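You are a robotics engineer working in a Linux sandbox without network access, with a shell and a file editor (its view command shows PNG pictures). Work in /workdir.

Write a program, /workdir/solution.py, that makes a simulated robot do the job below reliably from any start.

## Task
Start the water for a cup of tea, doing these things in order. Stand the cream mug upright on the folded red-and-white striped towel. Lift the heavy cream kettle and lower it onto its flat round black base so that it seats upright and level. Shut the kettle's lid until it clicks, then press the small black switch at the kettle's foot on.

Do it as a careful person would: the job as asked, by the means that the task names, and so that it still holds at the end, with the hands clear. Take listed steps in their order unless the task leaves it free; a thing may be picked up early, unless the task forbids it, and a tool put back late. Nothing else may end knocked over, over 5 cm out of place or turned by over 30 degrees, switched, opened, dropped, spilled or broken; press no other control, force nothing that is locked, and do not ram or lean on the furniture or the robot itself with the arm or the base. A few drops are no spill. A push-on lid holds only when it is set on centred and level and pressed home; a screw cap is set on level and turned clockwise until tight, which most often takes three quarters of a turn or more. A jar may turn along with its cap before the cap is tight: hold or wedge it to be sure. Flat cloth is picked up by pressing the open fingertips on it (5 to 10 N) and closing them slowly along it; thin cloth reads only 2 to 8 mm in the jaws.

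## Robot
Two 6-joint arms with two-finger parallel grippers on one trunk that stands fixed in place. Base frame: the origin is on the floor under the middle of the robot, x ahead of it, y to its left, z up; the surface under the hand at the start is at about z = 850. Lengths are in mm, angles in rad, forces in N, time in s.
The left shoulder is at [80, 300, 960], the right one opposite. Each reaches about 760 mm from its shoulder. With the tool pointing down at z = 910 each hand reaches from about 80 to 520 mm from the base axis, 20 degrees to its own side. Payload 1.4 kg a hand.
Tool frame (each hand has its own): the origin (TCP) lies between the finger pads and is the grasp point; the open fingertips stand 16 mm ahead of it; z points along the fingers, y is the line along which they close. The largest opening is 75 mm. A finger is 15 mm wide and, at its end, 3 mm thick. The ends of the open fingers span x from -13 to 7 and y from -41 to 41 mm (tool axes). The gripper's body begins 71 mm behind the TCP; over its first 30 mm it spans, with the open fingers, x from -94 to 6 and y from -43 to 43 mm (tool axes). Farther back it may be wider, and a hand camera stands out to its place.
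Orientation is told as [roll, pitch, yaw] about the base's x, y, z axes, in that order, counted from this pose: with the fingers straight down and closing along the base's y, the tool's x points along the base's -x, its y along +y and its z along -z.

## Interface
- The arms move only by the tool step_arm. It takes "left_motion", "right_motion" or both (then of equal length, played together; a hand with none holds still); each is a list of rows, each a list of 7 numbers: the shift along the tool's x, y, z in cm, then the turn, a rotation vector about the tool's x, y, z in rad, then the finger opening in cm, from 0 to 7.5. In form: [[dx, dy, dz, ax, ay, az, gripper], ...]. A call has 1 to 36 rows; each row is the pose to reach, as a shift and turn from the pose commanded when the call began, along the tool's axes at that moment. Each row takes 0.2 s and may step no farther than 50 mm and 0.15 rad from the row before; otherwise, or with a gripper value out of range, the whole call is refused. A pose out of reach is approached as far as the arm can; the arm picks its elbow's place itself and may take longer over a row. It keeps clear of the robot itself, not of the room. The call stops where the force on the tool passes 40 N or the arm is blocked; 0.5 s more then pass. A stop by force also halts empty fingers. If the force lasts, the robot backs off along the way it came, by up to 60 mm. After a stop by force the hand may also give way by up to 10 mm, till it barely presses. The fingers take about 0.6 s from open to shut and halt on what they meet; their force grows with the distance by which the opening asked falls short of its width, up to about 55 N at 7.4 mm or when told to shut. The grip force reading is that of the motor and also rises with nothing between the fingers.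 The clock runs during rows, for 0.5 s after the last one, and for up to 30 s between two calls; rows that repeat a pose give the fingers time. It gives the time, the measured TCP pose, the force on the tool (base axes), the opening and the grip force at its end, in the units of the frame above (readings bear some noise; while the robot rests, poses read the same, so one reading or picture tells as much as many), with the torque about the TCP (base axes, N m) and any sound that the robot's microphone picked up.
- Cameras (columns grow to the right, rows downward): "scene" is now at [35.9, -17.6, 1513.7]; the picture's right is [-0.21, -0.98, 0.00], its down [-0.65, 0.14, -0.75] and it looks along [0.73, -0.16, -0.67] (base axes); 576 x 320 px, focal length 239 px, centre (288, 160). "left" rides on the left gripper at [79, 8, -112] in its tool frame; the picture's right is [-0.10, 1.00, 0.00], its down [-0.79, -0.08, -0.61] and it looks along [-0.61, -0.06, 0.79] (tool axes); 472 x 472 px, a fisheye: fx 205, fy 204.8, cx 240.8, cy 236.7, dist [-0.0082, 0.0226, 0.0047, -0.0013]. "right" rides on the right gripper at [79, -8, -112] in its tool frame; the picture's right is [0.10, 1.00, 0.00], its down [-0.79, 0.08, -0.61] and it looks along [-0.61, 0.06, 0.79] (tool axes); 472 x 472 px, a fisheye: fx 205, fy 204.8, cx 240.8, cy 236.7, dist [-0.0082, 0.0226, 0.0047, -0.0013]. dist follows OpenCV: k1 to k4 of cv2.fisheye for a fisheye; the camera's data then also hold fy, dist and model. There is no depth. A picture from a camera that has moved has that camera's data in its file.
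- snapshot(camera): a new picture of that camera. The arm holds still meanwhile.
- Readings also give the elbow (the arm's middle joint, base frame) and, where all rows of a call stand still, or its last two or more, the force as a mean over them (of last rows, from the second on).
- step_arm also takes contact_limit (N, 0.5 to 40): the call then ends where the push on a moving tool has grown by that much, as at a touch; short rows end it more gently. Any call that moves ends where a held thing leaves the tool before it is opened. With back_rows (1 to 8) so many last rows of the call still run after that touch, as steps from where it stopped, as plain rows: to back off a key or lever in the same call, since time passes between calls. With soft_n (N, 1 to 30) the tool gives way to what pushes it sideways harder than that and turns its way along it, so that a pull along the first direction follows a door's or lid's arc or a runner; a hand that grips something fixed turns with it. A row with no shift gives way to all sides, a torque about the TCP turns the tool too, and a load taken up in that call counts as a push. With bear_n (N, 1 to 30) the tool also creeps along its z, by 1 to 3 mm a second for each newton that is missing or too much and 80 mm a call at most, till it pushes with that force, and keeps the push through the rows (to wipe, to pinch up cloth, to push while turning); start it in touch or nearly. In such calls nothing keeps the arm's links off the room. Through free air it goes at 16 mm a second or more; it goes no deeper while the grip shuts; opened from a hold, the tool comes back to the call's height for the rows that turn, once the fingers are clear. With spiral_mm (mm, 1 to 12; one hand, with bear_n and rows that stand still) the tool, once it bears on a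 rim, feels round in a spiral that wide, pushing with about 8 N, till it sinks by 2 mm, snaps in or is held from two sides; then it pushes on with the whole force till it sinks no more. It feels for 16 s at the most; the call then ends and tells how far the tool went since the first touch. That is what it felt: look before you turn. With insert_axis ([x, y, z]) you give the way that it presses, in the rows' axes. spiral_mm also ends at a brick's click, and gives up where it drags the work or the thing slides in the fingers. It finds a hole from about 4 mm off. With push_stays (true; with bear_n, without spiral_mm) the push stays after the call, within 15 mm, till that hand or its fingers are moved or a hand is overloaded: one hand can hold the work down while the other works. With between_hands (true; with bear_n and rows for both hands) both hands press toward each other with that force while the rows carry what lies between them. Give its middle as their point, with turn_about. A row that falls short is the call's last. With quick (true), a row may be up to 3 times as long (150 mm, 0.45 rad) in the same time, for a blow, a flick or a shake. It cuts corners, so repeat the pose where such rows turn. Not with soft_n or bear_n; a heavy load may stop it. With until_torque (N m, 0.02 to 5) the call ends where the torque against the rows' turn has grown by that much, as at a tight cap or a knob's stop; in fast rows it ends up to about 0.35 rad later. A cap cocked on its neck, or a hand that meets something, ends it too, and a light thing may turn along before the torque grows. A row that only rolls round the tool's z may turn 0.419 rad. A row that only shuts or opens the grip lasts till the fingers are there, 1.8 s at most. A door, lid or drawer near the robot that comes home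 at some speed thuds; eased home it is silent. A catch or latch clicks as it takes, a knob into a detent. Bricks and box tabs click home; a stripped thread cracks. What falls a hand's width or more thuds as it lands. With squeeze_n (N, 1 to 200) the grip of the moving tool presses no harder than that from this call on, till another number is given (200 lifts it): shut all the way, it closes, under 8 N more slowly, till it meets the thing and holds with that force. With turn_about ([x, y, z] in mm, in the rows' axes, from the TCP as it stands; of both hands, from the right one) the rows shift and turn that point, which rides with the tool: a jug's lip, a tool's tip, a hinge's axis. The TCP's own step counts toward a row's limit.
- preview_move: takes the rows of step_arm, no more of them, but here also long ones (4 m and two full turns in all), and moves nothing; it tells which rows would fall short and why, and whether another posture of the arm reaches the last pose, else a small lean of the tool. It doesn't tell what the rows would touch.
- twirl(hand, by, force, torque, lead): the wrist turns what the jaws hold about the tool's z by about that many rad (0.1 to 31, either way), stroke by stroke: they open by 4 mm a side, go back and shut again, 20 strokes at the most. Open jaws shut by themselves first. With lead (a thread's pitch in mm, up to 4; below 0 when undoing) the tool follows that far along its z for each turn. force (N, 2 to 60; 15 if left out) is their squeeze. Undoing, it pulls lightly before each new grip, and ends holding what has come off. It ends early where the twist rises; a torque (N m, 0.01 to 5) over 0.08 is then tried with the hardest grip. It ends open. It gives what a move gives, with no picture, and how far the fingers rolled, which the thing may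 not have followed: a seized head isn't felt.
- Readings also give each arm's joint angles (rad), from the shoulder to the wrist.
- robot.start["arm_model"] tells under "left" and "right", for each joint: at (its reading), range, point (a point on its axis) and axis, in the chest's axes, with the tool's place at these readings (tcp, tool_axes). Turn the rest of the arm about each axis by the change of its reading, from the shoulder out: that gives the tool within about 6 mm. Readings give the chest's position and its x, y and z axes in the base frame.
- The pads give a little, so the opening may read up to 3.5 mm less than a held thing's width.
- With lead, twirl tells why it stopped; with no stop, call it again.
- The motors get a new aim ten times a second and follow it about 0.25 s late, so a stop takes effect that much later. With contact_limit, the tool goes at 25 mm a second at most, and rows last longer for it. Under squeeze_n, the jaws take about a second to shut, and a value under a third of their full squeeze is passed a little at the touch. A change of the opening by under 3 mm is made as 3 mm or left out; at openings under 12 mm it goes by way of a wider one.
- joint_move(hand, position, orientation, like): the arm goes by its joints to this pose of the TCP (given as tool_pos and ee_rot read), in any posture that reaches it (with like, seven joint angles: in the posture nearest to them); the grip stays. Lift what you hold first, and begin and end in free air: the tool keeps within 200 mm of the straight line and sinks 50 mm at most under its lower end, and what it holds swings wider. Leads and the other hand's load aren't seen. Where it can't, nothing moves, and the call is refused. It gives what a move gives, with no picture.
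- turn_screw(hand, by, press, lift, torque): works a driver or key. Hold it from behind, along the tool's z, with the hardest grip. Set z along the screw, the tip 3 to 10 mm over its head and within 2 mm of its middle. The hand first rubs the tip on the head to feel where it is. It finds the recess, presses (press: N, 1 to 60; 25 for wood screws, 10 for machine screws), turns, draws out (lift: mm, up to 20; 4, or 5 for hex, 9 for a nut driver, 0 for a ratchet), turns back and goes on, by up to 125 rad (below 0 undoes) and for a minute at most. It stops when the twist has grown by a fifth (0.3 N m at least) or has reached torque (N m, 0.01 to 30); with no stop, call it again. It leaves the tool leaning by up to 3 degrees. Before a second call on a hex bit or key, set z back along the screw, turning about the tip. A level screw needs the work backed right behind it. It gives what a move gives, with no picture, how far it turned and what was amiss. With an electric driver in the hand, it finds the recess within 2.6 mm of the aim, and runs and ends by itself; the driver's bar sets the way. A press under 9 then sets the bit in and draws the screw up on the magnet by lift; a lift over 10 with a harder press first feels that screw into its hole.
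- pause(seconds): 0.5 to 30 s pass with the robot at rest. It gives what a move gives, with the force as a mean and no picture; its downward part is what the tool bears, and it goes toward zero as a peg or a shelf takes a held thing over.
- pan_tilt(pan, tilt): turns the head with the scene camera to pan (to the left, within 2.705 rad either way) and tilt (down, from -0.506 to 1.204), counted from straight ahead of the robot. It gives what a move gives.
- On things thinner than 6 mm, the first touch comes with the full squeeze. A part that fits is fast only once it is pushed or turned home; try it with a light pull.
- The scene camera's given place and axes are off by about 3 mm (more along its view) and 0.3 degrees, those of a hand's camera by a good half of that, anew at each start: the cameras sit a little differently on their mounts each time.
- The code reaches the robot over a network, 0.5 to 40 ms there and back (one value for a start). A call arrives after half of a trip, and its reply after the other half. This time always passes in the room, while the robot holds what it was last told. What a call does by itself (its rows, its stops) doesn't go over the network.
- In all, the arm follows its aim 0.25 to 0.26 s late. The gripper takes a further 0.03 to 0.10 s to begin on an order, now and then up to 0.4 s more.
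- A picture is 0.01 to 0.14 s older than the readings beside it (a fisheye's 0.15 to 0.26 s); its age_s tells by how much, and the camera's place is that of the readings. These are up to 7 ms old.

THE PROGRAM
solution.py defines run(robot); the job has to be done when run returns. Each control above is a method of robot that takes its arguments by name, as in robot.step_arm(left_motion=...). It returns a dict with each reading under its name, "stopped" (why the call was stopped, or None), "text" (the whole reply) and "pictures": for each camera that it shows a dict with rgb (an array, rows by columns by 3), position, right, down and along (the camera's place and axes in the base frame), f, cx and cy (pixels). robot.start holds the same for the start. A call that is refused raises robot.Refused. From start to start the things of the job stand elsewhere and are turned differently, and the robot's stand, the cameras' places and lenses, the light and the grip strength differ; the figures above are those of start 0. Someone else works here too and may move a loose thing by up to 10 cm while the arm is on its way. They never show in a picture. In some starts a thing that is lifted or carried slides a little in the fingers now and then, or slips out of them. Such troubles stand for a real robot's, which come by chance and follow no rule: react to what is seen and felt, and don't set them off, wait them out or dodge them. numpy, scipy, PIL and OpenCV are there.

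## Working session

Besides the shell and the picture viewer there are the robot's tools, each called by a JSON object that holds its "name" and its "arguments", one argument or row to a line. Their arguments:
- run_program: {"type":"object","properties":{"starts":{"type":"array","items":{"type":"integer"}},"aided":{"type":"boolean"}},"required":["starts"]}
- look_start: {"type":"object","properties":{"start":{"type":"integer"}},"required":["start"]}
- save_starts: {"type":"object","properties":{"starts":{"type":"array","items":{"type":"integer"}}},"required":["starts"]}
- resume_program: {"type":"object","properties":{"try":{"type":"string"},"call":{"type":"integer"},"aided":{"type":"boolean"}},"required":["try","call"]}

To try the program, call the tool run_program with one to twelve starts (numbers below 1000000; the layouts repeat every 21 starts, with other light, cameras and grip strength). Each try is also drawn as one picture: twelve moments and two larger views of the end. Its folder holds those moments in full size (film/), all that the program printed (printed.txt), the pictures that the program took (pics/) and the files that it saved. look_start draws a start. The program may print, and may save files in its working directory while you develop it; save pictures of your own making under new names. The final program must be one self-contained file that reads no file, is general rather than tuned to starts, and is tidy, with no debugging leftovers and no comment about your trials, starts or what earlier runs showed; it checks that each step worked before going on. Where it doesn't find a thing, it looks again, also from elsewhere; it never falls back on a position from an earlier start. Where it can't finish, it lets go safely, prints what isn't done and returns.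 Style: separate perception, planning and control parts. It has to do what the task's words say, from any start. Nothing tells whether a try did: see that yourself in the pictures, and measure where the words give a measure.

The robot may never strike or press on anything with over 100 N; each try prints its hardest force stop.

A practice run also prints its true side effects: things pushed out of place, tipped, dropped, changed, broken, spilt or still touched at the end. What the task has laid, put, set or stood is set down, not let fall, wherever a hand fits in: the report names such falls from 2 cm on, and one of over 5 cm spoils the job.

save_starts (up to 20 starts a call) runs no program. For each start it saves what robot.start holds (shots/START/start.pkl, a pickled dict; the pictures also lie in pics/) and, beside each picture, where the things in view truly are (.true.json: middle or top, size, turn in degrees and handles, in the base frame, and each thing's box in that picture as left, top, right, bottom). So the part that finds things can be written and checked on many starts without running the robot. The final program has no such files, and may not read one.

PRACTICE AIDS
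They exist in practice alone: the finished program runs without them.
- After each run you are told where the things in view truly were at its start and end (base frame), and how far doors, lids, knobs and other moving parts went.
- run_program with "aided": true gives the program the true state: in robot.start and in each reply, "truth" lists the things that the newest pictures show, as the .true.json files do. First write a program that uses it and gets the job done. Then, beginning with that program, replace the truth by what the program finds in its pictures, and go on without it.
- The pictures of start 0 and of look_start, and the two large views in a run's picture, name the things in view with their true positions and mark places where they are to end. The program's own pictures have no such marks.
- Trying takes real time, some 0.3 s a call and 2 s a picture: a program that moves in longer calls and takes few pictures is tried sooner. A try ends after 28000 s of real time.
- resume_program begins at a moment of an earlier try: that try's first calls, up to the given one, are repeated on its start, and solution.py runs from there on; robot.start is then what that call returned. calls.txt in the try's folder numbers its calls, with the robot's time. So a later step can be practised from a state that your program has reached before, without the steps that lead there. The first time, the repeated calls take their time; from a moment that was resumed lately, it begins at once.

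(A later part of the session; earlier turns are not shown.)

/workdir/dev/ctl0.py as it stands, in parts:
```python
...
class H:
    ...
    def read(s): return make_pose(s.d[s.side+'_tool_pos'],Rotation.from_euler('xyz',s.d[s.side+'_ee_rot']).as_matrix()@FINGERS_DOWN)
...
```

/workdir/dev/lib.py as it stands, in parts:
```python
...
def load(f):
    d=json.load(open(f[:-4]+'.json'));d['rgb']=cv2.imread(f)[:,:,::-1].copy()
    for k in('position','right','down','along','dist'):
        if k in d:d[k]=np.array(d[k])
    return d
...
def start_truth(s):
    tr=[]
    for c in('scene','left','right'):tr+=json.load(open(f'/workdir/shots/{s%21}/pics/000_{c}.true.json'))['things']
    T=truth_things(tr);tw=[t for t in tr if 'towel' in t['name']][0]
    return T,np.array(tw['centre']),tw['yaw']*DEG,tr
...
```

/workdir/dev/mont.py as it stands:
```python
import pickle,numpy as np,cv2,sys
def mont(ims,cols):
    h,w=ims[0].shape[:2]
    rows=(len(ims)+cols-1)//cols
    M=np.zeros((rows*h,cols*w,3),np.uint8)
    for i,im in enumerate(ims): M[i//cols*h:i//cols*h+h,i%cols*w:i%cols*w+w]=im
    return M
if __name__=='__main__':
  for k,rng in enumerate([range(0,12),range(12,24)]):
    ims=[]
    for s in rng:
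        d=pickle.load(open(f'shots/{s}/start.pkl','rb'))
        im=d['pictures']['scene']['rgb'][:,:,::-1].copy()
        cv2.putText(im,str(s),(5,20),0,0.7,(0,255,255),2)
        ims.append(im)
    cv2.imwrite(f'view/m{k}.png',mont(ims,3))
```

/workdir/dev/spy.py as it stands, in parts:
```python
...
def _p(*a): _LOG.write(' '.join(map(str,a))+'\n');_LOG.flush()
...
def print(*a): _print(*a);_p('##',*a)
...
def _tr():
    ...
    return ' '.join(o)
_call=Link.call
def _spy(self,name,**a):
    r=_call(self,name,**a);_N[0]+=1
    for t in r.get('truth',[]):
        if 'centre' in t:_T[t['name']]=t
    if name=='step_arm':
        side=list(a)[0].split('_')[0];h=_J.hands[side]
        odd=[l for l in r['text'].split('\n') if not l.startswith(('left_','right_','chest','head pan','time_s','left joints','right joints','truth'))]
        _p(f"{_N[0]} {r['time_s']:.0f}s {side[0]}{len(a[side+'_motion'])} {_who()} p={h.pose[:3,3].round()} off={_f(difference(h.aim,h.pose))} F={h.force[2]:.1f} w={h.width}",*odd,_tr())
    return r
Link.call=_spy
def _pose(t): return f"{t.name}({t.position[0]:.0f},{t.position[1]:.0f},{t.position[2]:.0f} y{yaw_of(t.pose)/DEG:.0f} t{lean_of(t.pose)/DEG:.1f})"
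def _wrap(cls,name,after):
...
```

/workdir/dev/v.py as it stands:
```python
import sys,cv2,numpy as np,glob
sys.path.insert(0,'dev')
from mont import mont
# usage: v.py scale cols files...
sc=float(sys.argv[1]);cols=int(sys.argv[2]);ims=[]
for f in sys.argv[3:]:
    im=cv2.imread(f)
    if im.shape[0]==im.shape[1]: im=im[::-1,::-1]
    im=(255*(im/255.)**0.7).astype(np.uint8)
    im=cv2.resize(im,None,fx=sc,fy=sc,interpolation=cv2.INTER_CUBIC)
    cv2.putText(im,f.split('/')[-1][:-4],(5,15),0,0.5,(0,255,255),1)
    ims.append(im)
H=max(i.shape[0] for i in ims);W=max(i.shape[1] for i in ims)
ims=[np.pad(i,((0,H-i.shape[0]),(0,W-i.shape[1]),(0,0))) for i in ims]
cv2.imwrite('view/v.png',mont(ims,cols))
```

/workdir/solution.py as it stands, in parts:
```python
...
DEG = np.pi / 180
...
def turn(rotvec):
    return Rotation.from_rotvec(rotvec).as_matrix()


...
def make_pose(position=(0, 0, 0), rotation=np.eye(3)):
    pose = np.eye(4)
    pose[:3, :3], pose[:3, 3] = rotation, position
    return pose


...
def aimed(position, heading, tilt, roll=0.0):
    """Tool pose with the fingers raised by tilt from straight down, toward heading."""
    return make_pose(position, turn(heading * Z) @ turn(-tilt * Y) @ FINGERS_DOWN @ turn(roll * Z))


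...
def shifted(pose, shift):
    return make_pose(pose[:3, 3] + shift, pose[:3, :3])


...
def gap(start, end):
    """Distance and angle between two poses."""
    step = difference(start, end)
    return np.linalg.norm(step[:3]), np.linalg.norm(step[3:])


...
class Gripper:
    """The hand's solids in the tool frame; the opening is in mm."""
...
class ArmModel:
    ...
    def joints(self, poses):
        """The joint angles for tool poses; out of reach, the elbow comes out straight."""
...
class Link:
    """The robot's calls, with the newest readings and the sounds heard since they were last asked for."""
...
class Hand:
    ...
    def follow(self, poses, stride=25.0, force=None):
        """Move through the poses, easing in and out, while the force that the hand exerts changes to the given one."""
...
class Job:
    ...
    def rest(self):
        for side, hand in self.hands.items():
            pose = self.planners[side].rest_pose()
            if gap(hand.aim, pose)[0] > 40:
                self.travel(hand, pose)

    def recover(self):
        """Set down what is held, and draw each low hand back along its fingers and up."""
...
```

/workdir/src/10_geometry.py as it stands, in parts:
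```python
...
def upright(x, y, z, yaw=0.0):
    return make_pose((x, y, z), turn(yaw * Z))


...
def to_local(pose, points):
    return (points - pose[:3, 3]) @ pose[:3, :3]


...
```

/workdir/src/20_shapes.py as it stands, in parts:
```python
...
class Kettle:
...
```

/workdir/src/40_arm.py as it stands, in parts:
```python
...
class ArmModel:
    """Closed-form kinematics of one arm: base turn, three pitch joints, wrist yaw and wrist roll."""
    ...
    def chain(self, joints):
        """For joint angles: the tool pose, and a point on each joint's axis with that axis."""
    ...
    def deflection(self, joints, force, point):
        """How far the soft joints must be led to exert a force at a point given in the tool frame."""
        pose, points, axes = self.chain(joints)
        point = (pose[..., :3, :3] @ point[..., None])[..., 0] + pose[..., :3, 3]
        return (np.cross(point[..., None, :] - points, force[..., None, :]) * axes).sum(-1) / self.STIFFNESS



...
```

```bash
cd /workdir && head -62 runs/013_start4/trace.txt | sed 's/ b([0-9,-]*) t([0-9,-]*) 82 -\?0//' | cut -c1-235
```

```text
1 3s l11 recover>withdraw>follow p=[ 414.  302. 1016.] off=[16.9  0.2 -3.5][ 0.1 -3.7  0. ] F=0.0 w=75.0 m(450,140,850 y81 t0) k(643,206,850 y-83 t0)
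2 6s r11 recover>withdraw>follow p=[ 424. -299. 1016.] off=[26.4  0.2 -3.9][-0.  -6.   0.1] F=0.0 w=75.0 m(450,140,850 y81 t0) k(643,206,850 y-83 t0)
3 8s l12 look_round>rest>travel>follow p=[ 272.  511. 1070.] off=[-0.6 -0.8  0.1][ 0.1 -0.1  0.1] F=0.0 w=75.0 m(450,140,850 y81 t0) k(643,206,850 y-83 t0)
4 11s r12 look_round>rest>travel>follow p=[ 273. -510. 1070.] off=[0.6 2.5 0. ][ 0.1 -0.3  0.6] F=0.0 w=75.0 m(450,140,850 y81 t0) k(643,206,850 y-83 t0)
6   survey base(668,-86,850 y0 t0.0) towel(522,444,850 y15 t0.0) kettle(648,207,850 y-83 t0.0) mug(455,142,850 y83 t0.0) b62/62 k151/159 m65/67 | m(450,140,850 y81 t0) k(643,206,850 y-83 t0)
  plan mug left tilt 35 phi 75 goal [522. 444. 867.] 113
7 21s l18 pick_up>approach>travel>follow p=[ 372.  138. 1050.] off=[ 2.9 -1.3 -0.2][-0.1 -0.2  0.2] F=0.0 w=36.1 m(450,140,850 y81 t0) k(643,206,850 y-83 t0)
8   align left True err [-2.7  4.3 -2.4][-1.9 -0.8  2.5] mug(454,142,850 y82 t0.0) b55/55 k78/95 m62/68 | m(450,140,850 y81 t0) k(643,206,850 y-83 t0)
9 24s l11 pick_up>approach>settle>follow p=[427. 116. 980.] off=[ 1.3 -0.6  0.1][-0.3  0.   0.1] F=0.0 w=36.1 m(450,140,850 y81 t0) k(643,206,850 y-83 t0)
10   align left True err [-1.3  2.9 -0.5][-1.9 -0.7  2.3] mug(455,143,850 y79 t0.0) b52/52 k60/76 m55/66 | m(450,140,850 y81 t0) k(643,206,850 y-83 t0)
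11 26s l3 place_mug>pick_up>settle>follow p=[424. 118. 978.] off=[-0.6 -0.5 -1.9][-0.1  0.1  0.3] F=0.0 w=36.1 m(450,140,850 y81 t0) k(643,206,850 y-83 t0)
12 29s l10 place_mug>pick_up>settle>follow p=[439. 111. 927.] off=[-1.6 -0.3 -2.9][ 0.1  0.2 -0.1] F=0.0 w=36.1 m(450,140,850 y81 t0) k(643,206,850 y-83 t0)
13   align left True err [-0.1  2.9  0.1][-1.9 -0.2  2.4] mug(455,143,850 y78 t0.0) b21/27 k50/63 m47/62 | m(450,140,850 y81 t0) k(643,206,850 y-83 t0)
14 31s l5 place_mug>pick_up>set_opening p=[440. 110. 927.] off=[-1.6 -0.3 -4. ][ 0.2  0.3 -0.1] F=0.0 w=6.9 m(450,138,850 y79 t1) k(643,206,850 y-83 t0)
15   inhand True mug(456,141,851 y77 t0.4) slide [ 0.9 -1.4  0.9][ 0.3 -0.2 -1.3] m43/58 | m(450,138,850 y79 t1) k(643,206,850 y-83 t0)
16 32s l4 place_mug>pick_up>follow p=[440. 110. 927.] off=[-0.  -0.4  0.2][-0.   0.  -0.1] F=2.4 w=6.9 m(450,138,850 y79 t1) k(643,206,850 y-83 t0)
17 34s l7 place_mug>pick_up>follow p=[440. 110. 947.] off=[-0.5 -0.6 -0.3][-0.1  0.2  0. ] F=3.0 w=6.9 m(449,137,868 y79 t0) k(643,206,850 y-83 t0)
18 35s l2 pick_up>bring>settle>follow p=[441. 110. 947.] off=[ 1.  -0.3  0.5][-0.2 -0.5 -0.1] F=3.2 w=6.9 m(451,137,869 y79 t1) k(643,206,850 y-83 t0)
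19   inhand True mug(457,141,872 y77 t1.3) slide [0.1 0.3 0.1][ 0.3 -0.8  0.1] m44/58 | m(451,137,869 y79 t1) k(643,206,850 y-83 t0)
20 42s l28 place_mug>carry>follow p=[528. 409. 959.] off=[-0.7 -1.2  0.5][ 0.2  0.2 -0.4] F=3.2 w=6.9 m(522,437,881 y114 t1) k(643,206,850 y-83 t0)
21 42s l2 carry>bring>settle>follow p=[529. 411. 960.] off=[1.1 0.6 1.6][ 0.2 -0.3 -0.1] F=3.2 w=6.9 m(524,439,882 y114 t1) k(643,206,850 y-83 t0)
24   inhand True mug(523,445,884 y112 t0.2) slide [-0.5 -0.4  0.5][-0.2  0.2 -0.9] m48/58 | m(524,439,882 y114 t1) k(643,206,850 y-83 t0)
25 44s l2 place_mug>bring>settle>follow p=[530. 411. 957.] off=[ 1.1 -0.4  0.2][ 0.3 -0.2 -0.5] F=3.2 w=6.9 m(524,440,879 y115 t1) k(643,206,850 y-83 t0)
26 46s l9 place_mug>set_down>follow p=[531. 413. 943.] off=[2.  1.7 3.9][ 0.5 -0.3  0.2] F=3.2 w=6.9 m(525,441,866 y116 t0) k(643,206,850 y-83 t0)
27 48s l5 place_mug>set_down>follow p=[531. 412. 942.] off=[1.5 1.3 3.4][ 0.5 -0.5  0.1] F=0.0 w=6.9 m(524,440,866 y115 t0) k(643,206,850 y-83 t0)
28 50s l5 place_mug>let_go>set_opening p=[529. 411. 938.] off=[-0.5  0.5 -0.6][ 0.2 -0.2  0.1] F=0.0 w=35.9 m(525,440,867 y115 t0) k(643,206,850 y-83 t0)
29 52s l10 place_mug>let_go>follow p=[512. 409. 988.] off=[ 0.1 -0.1 -0. ][-0.1  0.3  0.1] F=0.0 w=35.9 m(525,440,867 y115 t0) k(643,206,850 y-83 t0)
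30 54s l8 place_mug>let_go>follow p=[ 448.  398. 1068.] off=[-0.8 -1.1  0.5][-0.2  0.1  0.2] F=0.0 w=35.9 m(525,440,867 y115 t0) k(643,206,850 y-83 t0)
31 57s l10 look_round>rest>travel>follow p=[ 270.  508. 1068.] off=[-2.5 -3.7 -1.6][-0.5  0.3  0.1] F=0.0 w=35.9 m(525,440,867 y115 t0) k(643,206,850 y-83 t0)
32   survey base(668,-86,850 y0 t0.0) towel(522,444,850 y15 t0.0) kettle(648,207,850 y-83 t0.0) mug(530,443,867 y119 t0.0) b62/62 k156/159 m59/68 | m(525,440,867 y115 t0) k(643,206,850 y-83 t0)
## Done: the mug stands on the towel.
33   survey base(668,-86,850 y0 t0.0) towel(522,444,850 y15 t0.0) kettle(648,207,850 y-83 t0.0) mug(530,443,867 y119 t0.0) b62/62 k154/159 m59/68 | m(525,440,867 y115 t0) k(643,206,850 y-83 t0)
  plan kettle right tilt 76 phi -60 goal [668. -86. 867.] -105
34 66s l17 seat_kettle>watch>travel>follow p=[ 359.  520. 1079.] off=[-0.9 -0.2 -1.1][-0.4  0.5  0. ] F=0.0 w=75.0 m(525,440,867 y115 t0) k(643,206,850 y-83 t0)
35   align left True err [ 6.7  1.9 -2.7][-3.1  2.8  1.5] kettle(648,207,850 y-84 t0.0) b62/62 k130/136 m53/61 | m(525,440,867 y115 t0) k(643,206,850 y-83 t0)
36 72s r28 pick_up>approach>travel>follow p=[536.  -8. 989.] off=[-0.7 -1.1 -2.3][-0.1  0.  -0.1] F=0.0 w=48.1 m(525,440,867 y115 t0) k(643,206,850 y-83 t0)
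37   align right True err [  7.3 -14.3 -21.9][-3.6  4.1  1.9] kettle(648,206,850 y-84 t0.0) b26/39 k105/128 m42/56 | m(525,440,867 y115 t0) k(643,206,850 y-83 t0)
38 76s r11 pick_up>approach>settle>follow p=[616.  48. 949.] off=[1.2 0.4 2.6][ 0.2 -0.8 -0.1] F=0.0 w=48.1 m(525,440,867 y115 t0) k(643,206,850 y-83 t0)
39   align right True err [  5.2 -16.9 -23. ][-3.9  4.9  1.4] kettle(650,206,850 y-85 t0.0) b13/24 k90/111 m37/53 | m(525,440,867 y115 t0) k(643,206,850 y-83 t0)
40 77s r2 seat_kettle>pick_up>settle>follow p=[613.  48. 944.] off=[-0.3 -0.5 -2.7][-0.4 -0.1  0.3] F=0.0 w=48.1 m(525,440,867 y115 t0) k(643,206,850 y-83 t0)
41 81s r14 seat_kettle>pick_up>settle>follow p=[676.  90. 948.] off=[ 0.9 -1.9  1.5][-0.3 -0.2 -0. ] F=0.0 w=48.1 m(525,440,867 y115 t0) k(643,206,850 y-83 t0)
42   align right True err [  6.2 -16.9 -25.5][-4.   4.6  1.5] kettle(649,206,850 y-84 t0.0) b4/7 k75/82 m19/34 | m(525,440,867 y115 t0) k(643,206,850 y-83 t0)
43 83s r5 seat_kettle>pick_up>set_opening p=[676.  91. 946.] off=[ 1.  -0.7  2.1][-2.1 -1.5  0.3] F=0.0 w=20.2 m(525,440,867 y115 t0) k(643,206,850 y-83 t0)
44   inhand True kettle(650,206,850 y-83 t0.1) slide [ 1.4 -0.7  0.3][ 0.  -0.1  0.6] k64/73 | m(525,440,867 y115 t0) k(643,206,850 y-83 t0)
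45 86s r13 seat_kettle>pick_up>follow p=[679.  92. 957.] off=[ 1.9  0.6 11. ][ 0.9 -1.2 -0.2] F=11.2 w=20.5 m(525,440,867 y115 t0) k(644,207,850 y-83 t0)
46 88s r7 seat_kettle>pick_up>follow p=[680.  93. 972.] off=[3.1 1.8 5.5][ 1.7 -1.2 -0.4] F=14.0 w=20.2 m(525,440,867 y115 t0) k(638,207,853 y-80 t4)
47 89s r2 pick_up>bring>settle>follow p=[679.  93. 969.] off=[2.2 1.  2.6][ 1.  -0.6 -0.3] F=13.1 w=20.2 m(525,440,867 y115 t0) k(636,206,848 y-79 t5)
48   inhand True kettle(639,203,870 y-80 t3.4) slide [-15.4  -6.2  -4.1][-2.4  3.8  3.6] k61/66 | m(525,440,867 y115 t0) k(636,206,848 y-79 t5)
50   track (True, True) kettle(633,202,856 y-80 t5.6) base(668,-86,850 y0 t0.0) b15/15 k123/130 m60/68 ; b51/51 k101/107 m46/61 | m(525,440,867 y115 t0) k(636,206,848 y-79 t5)
51 92s r28 seat_kettle>carry>follow p=[671.  92. 936.] off=[ 18.8 294.2 -49.5][-2.6  3.9 24. ] F=13.1 w=20.2 stops so far: 1, the hardest at 40 N stopped in row 6 (right hand): the force on the tool passed its limit at 40 N (the readin
## Trouble before the kettle sits on its base: the right arm was stopped: stopped in row 6 (right hand): the force on the tool passed its limit at 40 N (the readings are from after the stop); the commanded pose is now the measured one.
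52 94s l6 recover>withdraw>follow p=[ 308.  541. 1119.] off=[-1.1 -1.2 -1.6][-0.1  0.5  0.1] F=0.0 w=75.0 stops so far: 1, the hardest at 40 N m(525,440,867 y115 t0) k(633,203,850 y-78 t0)
53 94s r2 recover>withdraw>abandon>follow p=[671.  92. 936.] off=[-0.1  0.1 -0.4][0.1 0.1 0.1] F=0.0 w=20.0 stops so far: 1, the hardest at 40 N m(525,440,867 y115 t0) k(633,203,850 y-78 t0)
54 96s r5 withdraw>abandon>let_go>set_opening p=[677.  92. 956.] off=[1.6 1.8 7.4][ 1.6 -1.1  0.2] F=0.0 w=48.1 stops so far: 1, the hardest at 40 N m(525,440,867 y115 t0) k(633,203,850 y-78 t0)
55 100s r14 withdraw>abandon>let_go>follow p=[619.  54. 956.] off=[3.2 4.6 5.6][ 2.6 -1.9  0.4] F=0.0 w=48.1 stops so far: 1, the hardest at 40 N m(525,440,867 y115 t0) k(633,203,850 y-78 t0)
56 102s r9 withdraw>abandon>let_go>follow p=[ 549.  -10. 1017.] off=[1.2 0.8 0.3][ 3.1 -2.   0.1] F=0.0 w=48.1 stops so far: 1, the hardest at 40 N m(525,440,867 y115 t0) k(633,203,850 y-78 t0)
57 104s r7 recover>withdraw>follow p=[ 496.  -54. 1051.] off=[-0.8 -1.7 -2.2][ 3.  -2.   0.5] F=0.0 w=48.1 stops so far: 1, the hardest at 40 N m(525,440,867 y115 t0) k(633,203,850 y-78 t0)
58 107s l14 look_round>rest>travel>follow p=[ 270.  510. 1070.] off=[-2.1 -1.7 -0.1][ 0.3  0.2 -0.1] F=0.0 w=75.0 stops so far: 1, the hardest at 40 N m(525,440,867 y115 t0) k(633,203,850 y-78 t0)
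59 112s r24 look_round>rest>travel>follow p=[ 274. -515. 1040.] off=[  0.3  -2.1 -29.7][ 2.9 -2.8  0. ] F=0.0 w=48.1 stops so far: 1, the hardest at 40 N m(525,440,867 y115 t0) k(633,203,850 y-78 t0)
60   survey base(668,-86,850 y0 t0.0) towel(522,444,850 y15 t0.0) mug(530,443,867 y119 t0.0) kettle(638,203,850 y-78 t0.0) b62/62 m62/68 k155/160 | m(525,440,867 y115 t0) k(633,203,850 y-78 t0)
  plan kettle right tilt 76 phi -75 goal [668. -86. 867.] -90
61 120s l17 seat_kettle>watch>travel>follow p=[ 360.  522. 1079.] off=[ 0.2  1.7 -0.7][0.7 0.4 0.3] F=0.0 w=75.0 stops so far: 1, the hardest at 40 N m(525,440,867 y115 t0) k(633,203,850 y-78 t0)
```

```bash
cd /workdir && sed -i 's/"truth"))\]/"truth","stops so far"))]/; s/'"'truth'))\]/'truth','stops so far'))]/" dev/spy.py; sed -n '63,84p' runs/013_start4/trace.txt | sed 's/ b([0-9,-]*) t([0-9,-]*) 82 -\?0//; s/stops so far: 1, the hardest at 40 N//; s/m(525,440,867 y115 t0)//' | cut -c1-215; python3 dev/v.py 0.9 3 runs/013_start4/fit042.jpg runs/013_start4/fit048.jpg runs/013_start4/fit050.jpg
```

```text
62   align left True err [ 6.   0.6 -4.1][-3.7  2.5  1.2] kettle(638,203,850 y-81 t0.0) b62/62 m54/62 k125/133 |  k(633,203,850 y-78 t0)
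63 127s r29 pick_up>approach>travel>follow p=[520.  19. 993.] off=[1.9 2.  1.5][ 3.3 -2.   0.2] F=0.0 w=48.1   k(633,203,850 y-78 t0)
64   align right True err [  8.6 -16.7 -24.2][-4.5  5.1  1.7] kettle(639,203,850 y-79 t0.0) b27/36 m40/60 k124/143 |  k(633,203,850 y-78 t0)
65 130s r12 pick_up>approach>settle>follow p=[614.  60. 959.] off=[ 3.7  5.  12.1][ 3.3 -2.5  0.2] F=0.0 w=48.1   k(633,203,850 y-78 t0)
66 131s r2 pick_up>approach>settle>follow p=[614.  57. 951.] off=[2.9 1.6 4.8][ 1.5 -1.1  0.1] F=0.0 w=48.1   k(633,203,850 y-78 t0)
67 132s r2 pick_up>approach>settle>follow p=[611.  57. 946.] off=[ 0.3  1.4 -0.4][ 0.8 -0.8  0.2] F=0.0 w=48.1   k(633,203,850 y-78 t0)
68   align right True err [  6.4 -15.7 -25.2][-4.3  5.2  1.4] kettle(638,201,850 y-80 t0.0) b19/28 m21/39 k89/108 |  k(633,203,850 y-78 t0)
69 133s r2 seat_kettle>pick_up>settle>follow p=[608.  55. 944.] off=[ 0.7  1.2 -2.9][ 1.  -0.2  0.2] F=0.0 w=48.1   k(633,203,850 y-78 t0)
70 136s r14 seat_kettle>pick_up>settle>follow p=[676.  88. 960.] off=[ 1.4  2.8 13.4][ 1.4 -1.4  0.6] F=0.0 w=48.1   k(633,203,850 y-78 t0)
71 138s r2 seat_kettle>pick_up>settle>follow p=[676.  87. 949.] off=[1.1 1.8 2.5][ 0.6 -0.6  0.4] F=0.0 w=48.1   k(633,203,850 y-78 t0)
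72 138s r2 seat_kettle>pick_up>settle>follow p=[675.  85. 945.] off=[ 0.1 -0.  -1.8][0.1 0.1 0. ] F=0.0 w=48.1   k(633,203,850 y-78 t0)
73   align right True err [  5.1 -15.3 -26.5][-4.4  5.6  1.4] kettle(639,201,850 y-80 t0.0) b10/15 m4/12 k60/69 |  k(633,203,850 y-78 t0)
74 141s r5 seat_kettle>pick_up>set_opening p=[675.  83. 944.] off=[ 1.2 -1.8 -1.2][-1.9 -1.2  0.3] F=0.0 w=20.7   k(633,201,849 y-78 t1)
75   inhand True kettle(639,200,850 y-80 t0.2) slide [ 0.1 -0.6  0.3][ 0.2  0.1 -0. ] k51/60 |  k(633,201,849 y-78 t1)
76 144s r13 seat_kettle>pick_up>follow p=[676.  82. 953.] off=[ 1.6 -1.1  8.7][ 1.7 -2.6 -0.2] F=11.2 w=20.7   k(633,201,849 y-77 t1)
77 146s r7 seat_kettle>pick_up>follow p=[671.  78. 945.] off=[ -4.1  -5.5 -20. ][-1.  -0.1 -0.4] F=14.0 w=20.7 stops so far: 2, the hardest at 40 N stopped in row 7 (right hand): the arm was blocked; the commanded p
## Trouble before the kettle sits on its base: the right arm was stopped: stopped in row 7 (right hand): the arm was blocked; the commanded pose is now the measured one.
78 148s l6 recover>withdraw>follow p=[ 299.  532. 1118.] off=[-2.5 -3.5 -2.5][-0.4  1.3  0.7] F=0.0 w=75.0 stops so far: 2, the hardest at 40 N  k(626,195,850 y-76 t0)
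79 149s r2 recover>withdraw>abandon>follow p=[672.  79. 944.] off=[ 0.8 -0.2 -0.5][0.1 0.2 0. ] F=0.0 w=20.5 stops so far: 2, the hardest at 40 N  k(626,195,850 y-76 t0)
80 151s r5 withdraw>abandon>let_go>set_opening p=[675.  81. 958.] off=[ 4.5  2.7 13.5][ 2.6 -2.4  0.2] F=0.0 w=48.5 stops so far: 2, the hardest at 40 N  k(626,195,850 y-76 t0)
81 154s r13 withdraw>abandon>let_go>follow p=[612.  50. 955.] off=[4.4 0.3 0.7][ 2.  -1.3 -0.3] F=0.0 w=48.5 stops so far: 2, the hardest at 40 N  k(626,195,850 y-76 t0)
82 156s r8 withdraw>abandon>let_go>follow p=[523.   8. 981.] off=[  0.8  -3.5 -10.4][ 0.9 -0.5 -0.2] F=0.0 w=48.5 stops so far: 2, the hardest at 40 N  k(626,195,850 y-76 t0)
```

View /workdir/view/v.png

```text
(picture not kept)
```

```bash
cd /workdir && python3 - <<'E'
s=open('dev/spy.py').read()
s=s.replace("_call=Link.call\n","_call=Link.call;LAG=False\n")
s=s.replace('''w={h.width}",*odd,_tr())''','''w={h.width}",*odd,_tr())
        if LAG or r['stopped']:
            row=a[side+'_motion'][-1];c=h.command@make_pose(np.array(row[:3])*10,turn(np.array(row[3:6])))
            _p('      lag',np.round(gap(c,h.read_pose)[0]),round(gap(c,h.read_pose)[1]/DEG),np.degrees(h.arm.joints(c)-h.arm.joints(h.read_pose)),'q',np.degrees(h.arm.joints(h.read_pose)).round(),'F',r[side+'_contact_force'],r[side+'_ft_torque'])''')
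s=s.replace("_T={};","_T={};_SEEN=set();").replace('''        _p(f"{_N[0]} {r['time_s']:.0f}s''','''        odd=[l[:60] for l in odd]
        _p(f"{_N[0]} {r['time_s']:.0f}s''')
open('dev/spy.py','w').write(s)
E
grep -n "stops so far" dev/spy.py | cut -c1-60
cat > dev/e10.py <<'E'
def run(robot):
    global _J,LAG
    _J=J=Job(robot);J.recover();J.rest();h=J.hands['right'];LAG=True
    for x,tilt,steps in((680,45,[8,12,14,16,18,20,22,24,26,28,30,32,34]),(520,20,[10,16,20,24,28,32,36])):
        P=aimed((x,-270,852),0,tilt*DEG)@make_pose(-Gripper.TIP)
        h.opening=0;h.follow([shifted(P,80*Z)]);h.follow([shifted(P,25*Z)],8);h.follow([P],4);h.point=Gripper.TIP
        try:
            for f in steps:h.follow([P],5,-f*Z)
            h.follow([P],5,0*Z)
        except Trouble as t:print(t)
        h.follow([shifted(P,80*Z)],8)
E
cat src/*.py dev/spy.py dev/e10.py > solution.py
```

```text
30:        odd=[l for l in r['text'].split('\n') if not l.st
```

{"name": "run_program", "arguments": {
  "starts": [1],
  "aided": true
}}

```text
start 1: the program ran to its end; ended at 69 s after 30 calls; force stops 0; side effects: none; picture: runs/014_start1/film.png
truly, at the start (base frame, mm): mug middle [511.0, -68.0, 897.0], turned -176.0 degrees; folded tea towel middle [528.0, 422.0, 858.0], turned -87.0 degrees; kettle middle [648.0, 189.0, 948.0], turned -163.0 degrees; kettle base top [712.0, -53.0, 867.0], turned 3.0 degrees; kettle lid middle [627.0, 182.0, 1106.0], turned to 81.9 degrees (shut 0.0, open 82.0); kettle switch middle [596.0, 274.0, 872.0], turned to -0.0 degrees (shut 0.0, open 14.0); tasting counter fifth bay top drawer middle [562.0, 238.0, 706.0], slid to -0.0 (shut 0.0, open 336.0); wooden spoon middle [536.0, -494.0, 858.0], turned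 -87.0 degrees; tasting bowl middle [471.0, 665.0, 878.0], turned 3.0 degrees; rice cooker heat dial middle [773.0, 340.0, 902.0], turned to 210.0 degrees (shut 210.0, open 0.0); kettle base middle [712.0, -53.0, 861.0], turned -87.0 degrees; tasting counter fifth bay middle drawer middle [555.0, 237.0, 501.0], slid to 0.0 (shut 0.0, open 336.0); tasting counter sixth door middle [460.0, -362.0, 461.0], turned to 0.0 degrees (shut 0.0, open 92.0)
truly, at the end (base frame, mm): mug middle [511.0, -68.0, 897.0], turned -176.0 degrees; folded tea towel middle [528.0, 422.0, 858.0], turned -87.0 degrees; kettle middle [648.0, 189.0, 948.0], turned -163.0 degrees; kettle base top [712.0, -53.0, 867.0], turned 3.0 degrees; kettle lid middle [627.0, 182.0, 1106.0], turned to 81.9 degrees (shut 0.0, open 82.0); kettle switch middle [596.0, 274.0, 872.0], turned to -0.0 degrees (shut 0.0, open 14.0); wooden spoon middle [536.0, -494.0, 858.0], turned -87.0 degrees; kettle base middle [712.0, -53.0, 861.0], turned -87.0 degrees; tasting bowl middle [471.0, 665.0, 878.0], turned 3.0 degrees; tasting bowl middle [463.0, 805.0, 878.0], turned 3.0 degrees; saucepan middle [920.0, -191.0, 899.0], turned -87.0 degrees; saucepan lid middle [915.0, -108.0, 965.0], turned -87.0 degrees
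truly, parts that move: kettle lid turns from 0 (shut) to 82 (open) degrees: 81.9 at the start, 81.9 to 81.9 on the way, 81.9 at the end; kettle switch turns from 0 (shut) to 14 (open) degrees: -0 at the start, -0 to -0 on the way, -0 at the end; tasting counter fifth bay top drawer slides from 0 (shut) to 336 (open) mm: -0 at the start, -0 to -0 on the way, -0 at the end; rice cooker heat dial turns from 210 (shut) to 0 (open) degrees: 210 at the start, 210 to 210 on the way, 210 at the end; tasting counter fifth bay middle drawer slides from 0 (shut) to 336 (open) mm: 0 at the start, 0 to 0 on the way, 0 at the end; tasting counter sixth door turns from 0 (shut) to 92 (open) degrees: 0 at the start, 0 to 0 on the way, 0 at the end; blender speed dial turns from 0 (shut) to 120 (open) degrees: 0 at the start, 0 to 0 on the way, 0 at the end
the right arm was stopped: stopped in row 4 (right hand): the arm was blocked (hand on something outside); the commanded pose is now the measured one
```

```bash
cd /workdir && d=$(ls -d runs/* | tail -1); tail -n +5 $d/trace.txt | sed 's/ m(.*//; s/ off=.*\] F=/ F=/; s/follow p=/p=/' | paste - - | cut -c1-190 | sed 's/  */ /g'
```

```text
5 16s r21 p=[ 673. -270. 949.] F=0.0 w=0.0	 lag 5.0 1 [ 0.1 0.9 -0.8 0.6 0.5 0.5] q [ 3. 51. 48. 36. -3. -3.] F [-8.6, 0.0, -2.6] [0.03, -0.05, -0.03]
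6 18s r8 p=[ 673. -271. 892.] F=0.0 w=0.0	 lag 9.0 1 [-0. 0.5 0.9 -0.9 0.1 -0. ] q [ 3. 51. 60. 24. -2. -2.] F [7.8, 1.0, 1.6] [0.04, 0.11, -0.07]
7 20s r8 p=[ 673. -270. 888.] F=0.0 w=0.0	 lag 30.0 1 [ 0.1 2.2 2.3 -3.3 -0.2 -0.2] q [ 3. 51. 62. 22. -2. -2.] F [3.3, 1.9, 9.9] [-0.01, 0.42, -0.02]
8 23s r10 p=[ 671. -269. 884.] F=-8.0 w=0.0	 lag 98.0 14 [ 0.1 6. 2.9 4.7 -0. -0.1] q [ 3. 50. 63. 21. -2. -2.] F [0.0, 0.4, 16.7] [0.03, 0.29, 0.05]
9 25s r6 p=[ 670. -270. 881.] F=-12.0 w=0.0	 lag 131.0 19 [0.1 7.6 3.8 8. 0. 0.1] q [ 3. 51. 64. 21. -2. -2.] F [-5.4, -0.6, 18.5] [0.01, 0.34, 0.0]
10 26s r4 p=[ 670. -269. 881.] F=-14.0 w=0.0	 lag 137.0 21 [ 0.1 8. 3.9 8.7 0.1 -0.4] q [ 3. 51. 63. 22. -2. -2.] F [-3.6, -0.6, 19.7] [-0.06, 0.34, 0.01]
11 27s r4 p=[ 668. -271. 877.] F=-16.0 w=0.0	 lag 160.0 25 [-0.1 9. 5. 10.8 0.1 -0.3] q [ 3. 51. 64. 21. -2. -2.] F [-2.3, -0.2, 22.5] [0.02, 0.28, 0.01]
12 29s r4 p=[ 669. -269. 876.] F=-18.0 w=0.0	 lag 167.0 26 [ 0.1 9.1 5.7 11. 0.1 -0.3] q [ 3. 52. 62. 23. -2. -2.] F [-4.5, -1.5, 21.7] [-0.05, 0.34, -0.01]
13 30s r4 p=[ 667. -271. 871.] F=-20.0 w=0.0	 lag 189.0 30 [-0. 10.2 6. 14.1 0.1 -0.2] q [ 3. 51. 64. 21. -2. -2.] F [-0.8, 0.7, 25.1] [-0.05, 0.28, 0.01]
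14 31s r4 p=[ 667. -269. 868.] F=-22.0 w=0.0	 lag 193.0 31 [ 0. 10.3 6.4 14.7 0.2 -0.2] q [ 3. 52. 62. 22. -2. -2.] F [-3.9, 0.1, 25.3] [-0.06, 0.16, 0.0]
15 33s r4 p=[ 666. -271. 867.] F=-24.0 w=0.0	 lag 217.0 36 [-0. 11.6 6.9 17.6 0.2 -0.2] q [ 3. 52. 64. 21. -2. -2.] F [-2.1, 0.8, 27.0] [0.02, 0.16, 0.01]
16 34s r4 p=[ 678. -270. 889.] F=-26.0 w=0.0 stopped in row 4 (right hand): the arm was blocked (hand on 	 lag 247.0 42 [ 0.1 13.9 6.5 21.4 0.5 -0.4] q [ 3. 50. 63. 19. -2. -2.] F [-
## the right arm was stopped: stopped in row 4 (right hand): the arm was blocked (hand on something outside); the commanded pose is now the measured one	17 37s r9 p=[ 667. -271. 925.] F=0.0
 lag 20.0 4 [ 0. -2.4 1.8 -3.1 -0.2 -0. ] q [ 3. 54. 45. 40. -2. -3.] F [-7.4, -0.2, -1.7] [-0.05, -0.06, 0.05]	18 39s r8 p=[ 513. -270. 936.] F=0.0 w=0.0
 lag 15.0 5 [ 0.2 -4.6 4.6 -4.6 -0.1 -0.1] q [ 4. 38. 63. 64. -1. -4.] F [7.6, 0.5, 2.4] [-0.04, -0.03, 0.03]	19 41s r8 p=[ 510. -270. 879.] F=0.0 w=0.0
 lag 12.0 4 [ 0.1 -2.2 2.4 -4.3 -0.3 0.2] q [ 4. 38. 76. 51. -1. -4.] F [1.5, 0.5, 0.2] [-0.01, 0.02, -0.06]	20 43s r8 p=[ 510. -270. 872.] F=0.0 w=0.0
 lag 14.0 3 [ 0. 0.1 2.8 -5.7 -0.3 0.1] q [ 4. 37. 79. 47. -1. -3.] F [5.3, -0.4, 9.6] [0.02, 0.2, -0.01]	21 46s r12 p=[ 509. -272. 870.] F=-10.0 w=0.0
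 lag 36.0 4 [-0. 2.4 3.5 -2.2 -0.2 -0.1] q [ 4. 37. 81. 46. -1. -4.] F [1.1, 0.9, 12.6] [-0.01, 0.34, -0.02]	22 48s r8 p=[ 507. -270. 868.] F=-16.0 w=0.0
 lag 58.0 8 [ 0.1 4.3 4.2 -0.5 -0.2 0.4] q [ 4. 36. 81. 46. -1. -4.] F [0.7, 0.1, 18.2] [0.06, 0.34, -0.02]	23 50s r6 p=[ 505. -271. 866.] F=-20.0 w=0.0
 lag 71.0 10 [ 0.1 5.4 4.7 0.3 -0.2 0.3] q [ 4. 37. 82. 46. -1. -4.] F [2.0, -0.1, 21.4] [0.05, 0.43, -0.04]	24 52s r6 p=[ 504. -270. 864.] F=-24.0 w=0.0
 lag 85.0 14 [-0. 6.9 4.9 1.7 -0.1 0.5] q [ 4. 36. 82. 45. -1. -4.] F [1.4, -1.1, 25.5] [0.01, 0.49, 0.01]	25 54s r6 p=[ 504. -271. 861.] F=-28.0 w=0.0
 lag 90.0 14 [ 0. 7.1 5.4 1.8 -0.4 0.3] q [ 4. 38. 81. 46. -1. -4.] F [0.5, -0.4, 26.1] [0.05, 0.48, -0.04]	26 55s r6 p=[ 503. -270. 858.] F=-32.0 w=0.0
 lag 111.0 19 [ 0.1 8.8 6.2 3.9 -0.4 0.3] q [ 4. 37. 83. 45. -1. -4.] F [0.9, -0.1, 30.0] [0.03, 0.53, 0.0]	27 57s r6 p=[ 503. -270. 857.] F=-36.0 w=0.0
 lag 117.0 20 [ 0.1 9.4 6.4 4.2 -0.3 0.3] q [ 4. 38. 82. 45. -1. -4.] F [1.0, 0.2, 31.9] [-0.02, 0.49, -0.04]	28 65s r36 p=[ 510. -270. 873.] F=0.0 w=0.0
 lag 19.0 5 [-0. -1.2 1.7 -5.9 -0.1 0.1] q [ 4. 37. 79. 47. -1. -3.] F [-2.5, -1.4, 3.4] [0.0, 0.06, 0.01]	29 66s r2 p=[ 510. -270. 873.] F=0.0 w=0.0
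 lag 19.0 6 [ 0. -1.3 1.6 -6. -0.1 0.1] q [ 4. 37. 79. 47. -1. -3.] F [-2.7, 0.2, 2.7] [-0.03, 0.07, 0.0]	30 68s r12 p=[ 516. -271. 948.] F=0.0 w=0.0
 lag 11.0 4 [-0. -3.2 3.5 -4.4 0.2 -0.2] q [ 4. 37. 62. 64. -1. -4.] F [-4.9, 0.3, -1.6] [-0.04, -0.04, 0.03]	
```

```bash
cd /workdir && cat > /tmp/t.py <<'E'
import sys;sys.path.insert(0,'dev')
from lib import *
st=pickle.load(open('shots/0/start.pkl','rb'));A=ArmModel(st,'right')
for l in pickle.load(open('runs/009_start0/log.pkl','rb')):
    if l['tag']=='carry': print(round(gap(l['cmd'],l['read'])[0]),round(gap(l['cmd'],l['read'])[1]/DEG),np.degrees(A.joints(l['cmd'])-A.joints(l['read'])),np.degrees(A.joints(l['read'])).round(),l['F'],l['T'])
def lag(A,kp,G,W=14):
    q=A.joints(kp@G);d=A.deflection(q,W*Z,to_local(G,Kettle.MASS_CENTRE));return f"{gap(A.chain(q+d)[0],kp@G)[0]:.0f} {np.degrees(d).round(1)[1:]} el{q[2]/DEG:.0f}"
def G(phi,t=76,h=116): return aimed((124.6,0,h),np.pi+phi*DEG,t*DEG)@make_pose((15,0,20))
print('013a',lag(A,upright(648,207,870+25,-83*DEG),G(-60)));print('013b',lag(A,upright(638,201,870+25,-80*DEG),G(-75)))
for y in(-150,-120,-90):
  for phi in(-75,-90): print(y,phi,'base10',lag(A,upright(785,-155,885,y*DEG),G(phi)),'| base0',lag(A,upright(712,-389,885,y*DEG),G(phi)))
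print([round(np.linalg.norm((start_truth(s)[0]['base'].position-A.foot)[:2])) for s in range(21)])
E
python3 /tmp/t.py; grep -o "^[0-9]* [0-9]*s r[0-9]* [a-z_>]* p=.*w=[0-9.]*.*stopped in row [0-9]*" runs/013_start4/trace.txt | sed 's/off=.*F=/F=/; s/stops so far.*N//' | cut -c1-130; grep "plan kettle" runs/013_start4/trace.txt
```

```text
132 20 [ -0.   -4.9  -3.3 -13.    3.1  -7.1] [  3.  40.  85. -18.  19.  10.] [-0.7, -0.1, -12.4] [-1.15, -0.42, -0.04]
171 24 [  0.1  -7.4  -4.5 -13.6   4.2  -7.6] [  3.  38.  80. -11.  19.   9.] [9.1, 0.4, -15.8] [-1.45, -0.47, -0.06]
168 24 [  0.1  -7.2  -4.1 -13.9   4.   -7.5] [  3.  37.  80. -11.  19.   9.] [5.0, 1.1, -14.8] [-1.43, -0.51, -0.1]
155 23 [  0.   -5.   -5.4 -13.7   3.8  -7.6] [-23.  39.  75.  -9.  20.   9.] [-10.8, 4.4, -16.1] [-1.47, 0.15, -0.13]
160 24 [ -0.1  -5.2  -5.2 -14.6   4.2  -7.6] [-23.  42.  73.  -9.  19.   9.] [-9.1, 3.6, -15.3] [-1.43, 0.21, -0.08]
158 24 [ -0.2  -4.8  -5.  -15.5   4.8  -7.5] [-23.  43.  73.  -9.  19.   9.] [-6.2, 3.0, -13.0] [-1.45, 0.38, -0.09]
147 23 [ -0.2  -5.1  -3.1 -16.1   4.6  -7.7] [-23.  44.  75. -14.  20.   9.] [1.4, 0.5, -10.7] [-1.44, 0.33, -0.17]
72 11 [-0.1 -2.4 -1.5 -8.1  2.5 -3.8] [-23.  45.  75. -14.  20.   9.] [1.8, -0.4, -4.2] [-0.73, 0.52, -0.26]
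8 1 [-0.   0.5  0.6 -0.5  0.8 -0.2] [-23.  45.  75. -14.  20.  10.] [0.3, 1.2, 1.4] [-0.11, 0.36, -0.27]
013a 221 [ -7.4  -5.1 -20.4   2.3  -7.9] el36
013b 219 [ -7.4  -5.1 -20.2   1.7  -8.8] el41
-150 -75 base10 167 [ -7.1  -4.9 -19.1  -3.9  -8.8] el52 | base0 184 [ -6.3  -5.  -21.7  -0.3  -8.8] el98
-150 -90 base10 122 [ -6.7  -4.2 -14.5  -7.4  -9.1] el14 | base0 160 [ -6.3  -4.8 -19.2  -1.5  -9.1] el88
-120 -75 base10 214 [ -7.2  -5.2 -21.4   0.8  -8.8] el66 | base0 184 [ -6.2  -4.7 -18.3   2.4  -8.8] el87
-120 -90 base10 197 [ -7.2  -5.  -19.9   0.   -9.1] el55 | base0 186 [ -6.3  -4.7 -18.6   1.6  -9.1] el86
-90 -75 base10 188 [ -7.   -4.4 -15.9   3.1  -8.8] el14 | base0 136 [-6.1 -3.8 -9.8  4.8 -8.8] el39
-90 -90 base10 200 [ -7.1  -4.6 -16.9   2.2  -9.1] el25 | base0 156 [ -6.2  -4.  -12.2   3.3  -9.1] el54
[658, 697, 567, 624, 642, 661, 585, 605, 561, 637, 740, 658, 604, 645, 660, 628, 607, 662, 540, 646, 594]
51 92s r28 seat_kettle>carry>follow p=[671.  92. 936.] F=13.1 w=20.2  stopped in row 6
77 146s r7 seat_kettle>pick_up>follow p=[671.  78. 945.] F=14.0 w=20.7  stopped in row 7
103 200s r6 seat_kettle>pick_up>follow p=[674.  72. 949.] F=14.0 w=20.7  stopped in row 6
138 263s r7 seat_kettle>pick_up>follow p=[676.  62. 957.] F=14.0 w=20.7  stopped in row 7
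169 323s r7 seat_kettle>pick_up>follow p=[679.  53. 952.] F=14.0 w=20.5  stopped in row 7
194 377s r7 seat_kettle>pick_up>follow p=[675.  46. 944.] F=14.0 w=20.5  stopped in row 7
  plan kettle right tilt 76 phi -60 goal [668. -86. 867.] -105
  plan kettle right tilt 76 phi -75 goal [668. -86. 867.] -90
  plan kettle right tilt 76 phi -75 goal [668. -86. 867.] -90
  plan kettle right tilt 76 phi -75 goal [668. -86. 867.] -90
  plan kettle right tilt 76 phi -75 goal [668. -86. 867.] -90
  plan kettle right tilt 76 phi -75 goal [668. -86. 867.] -90
```

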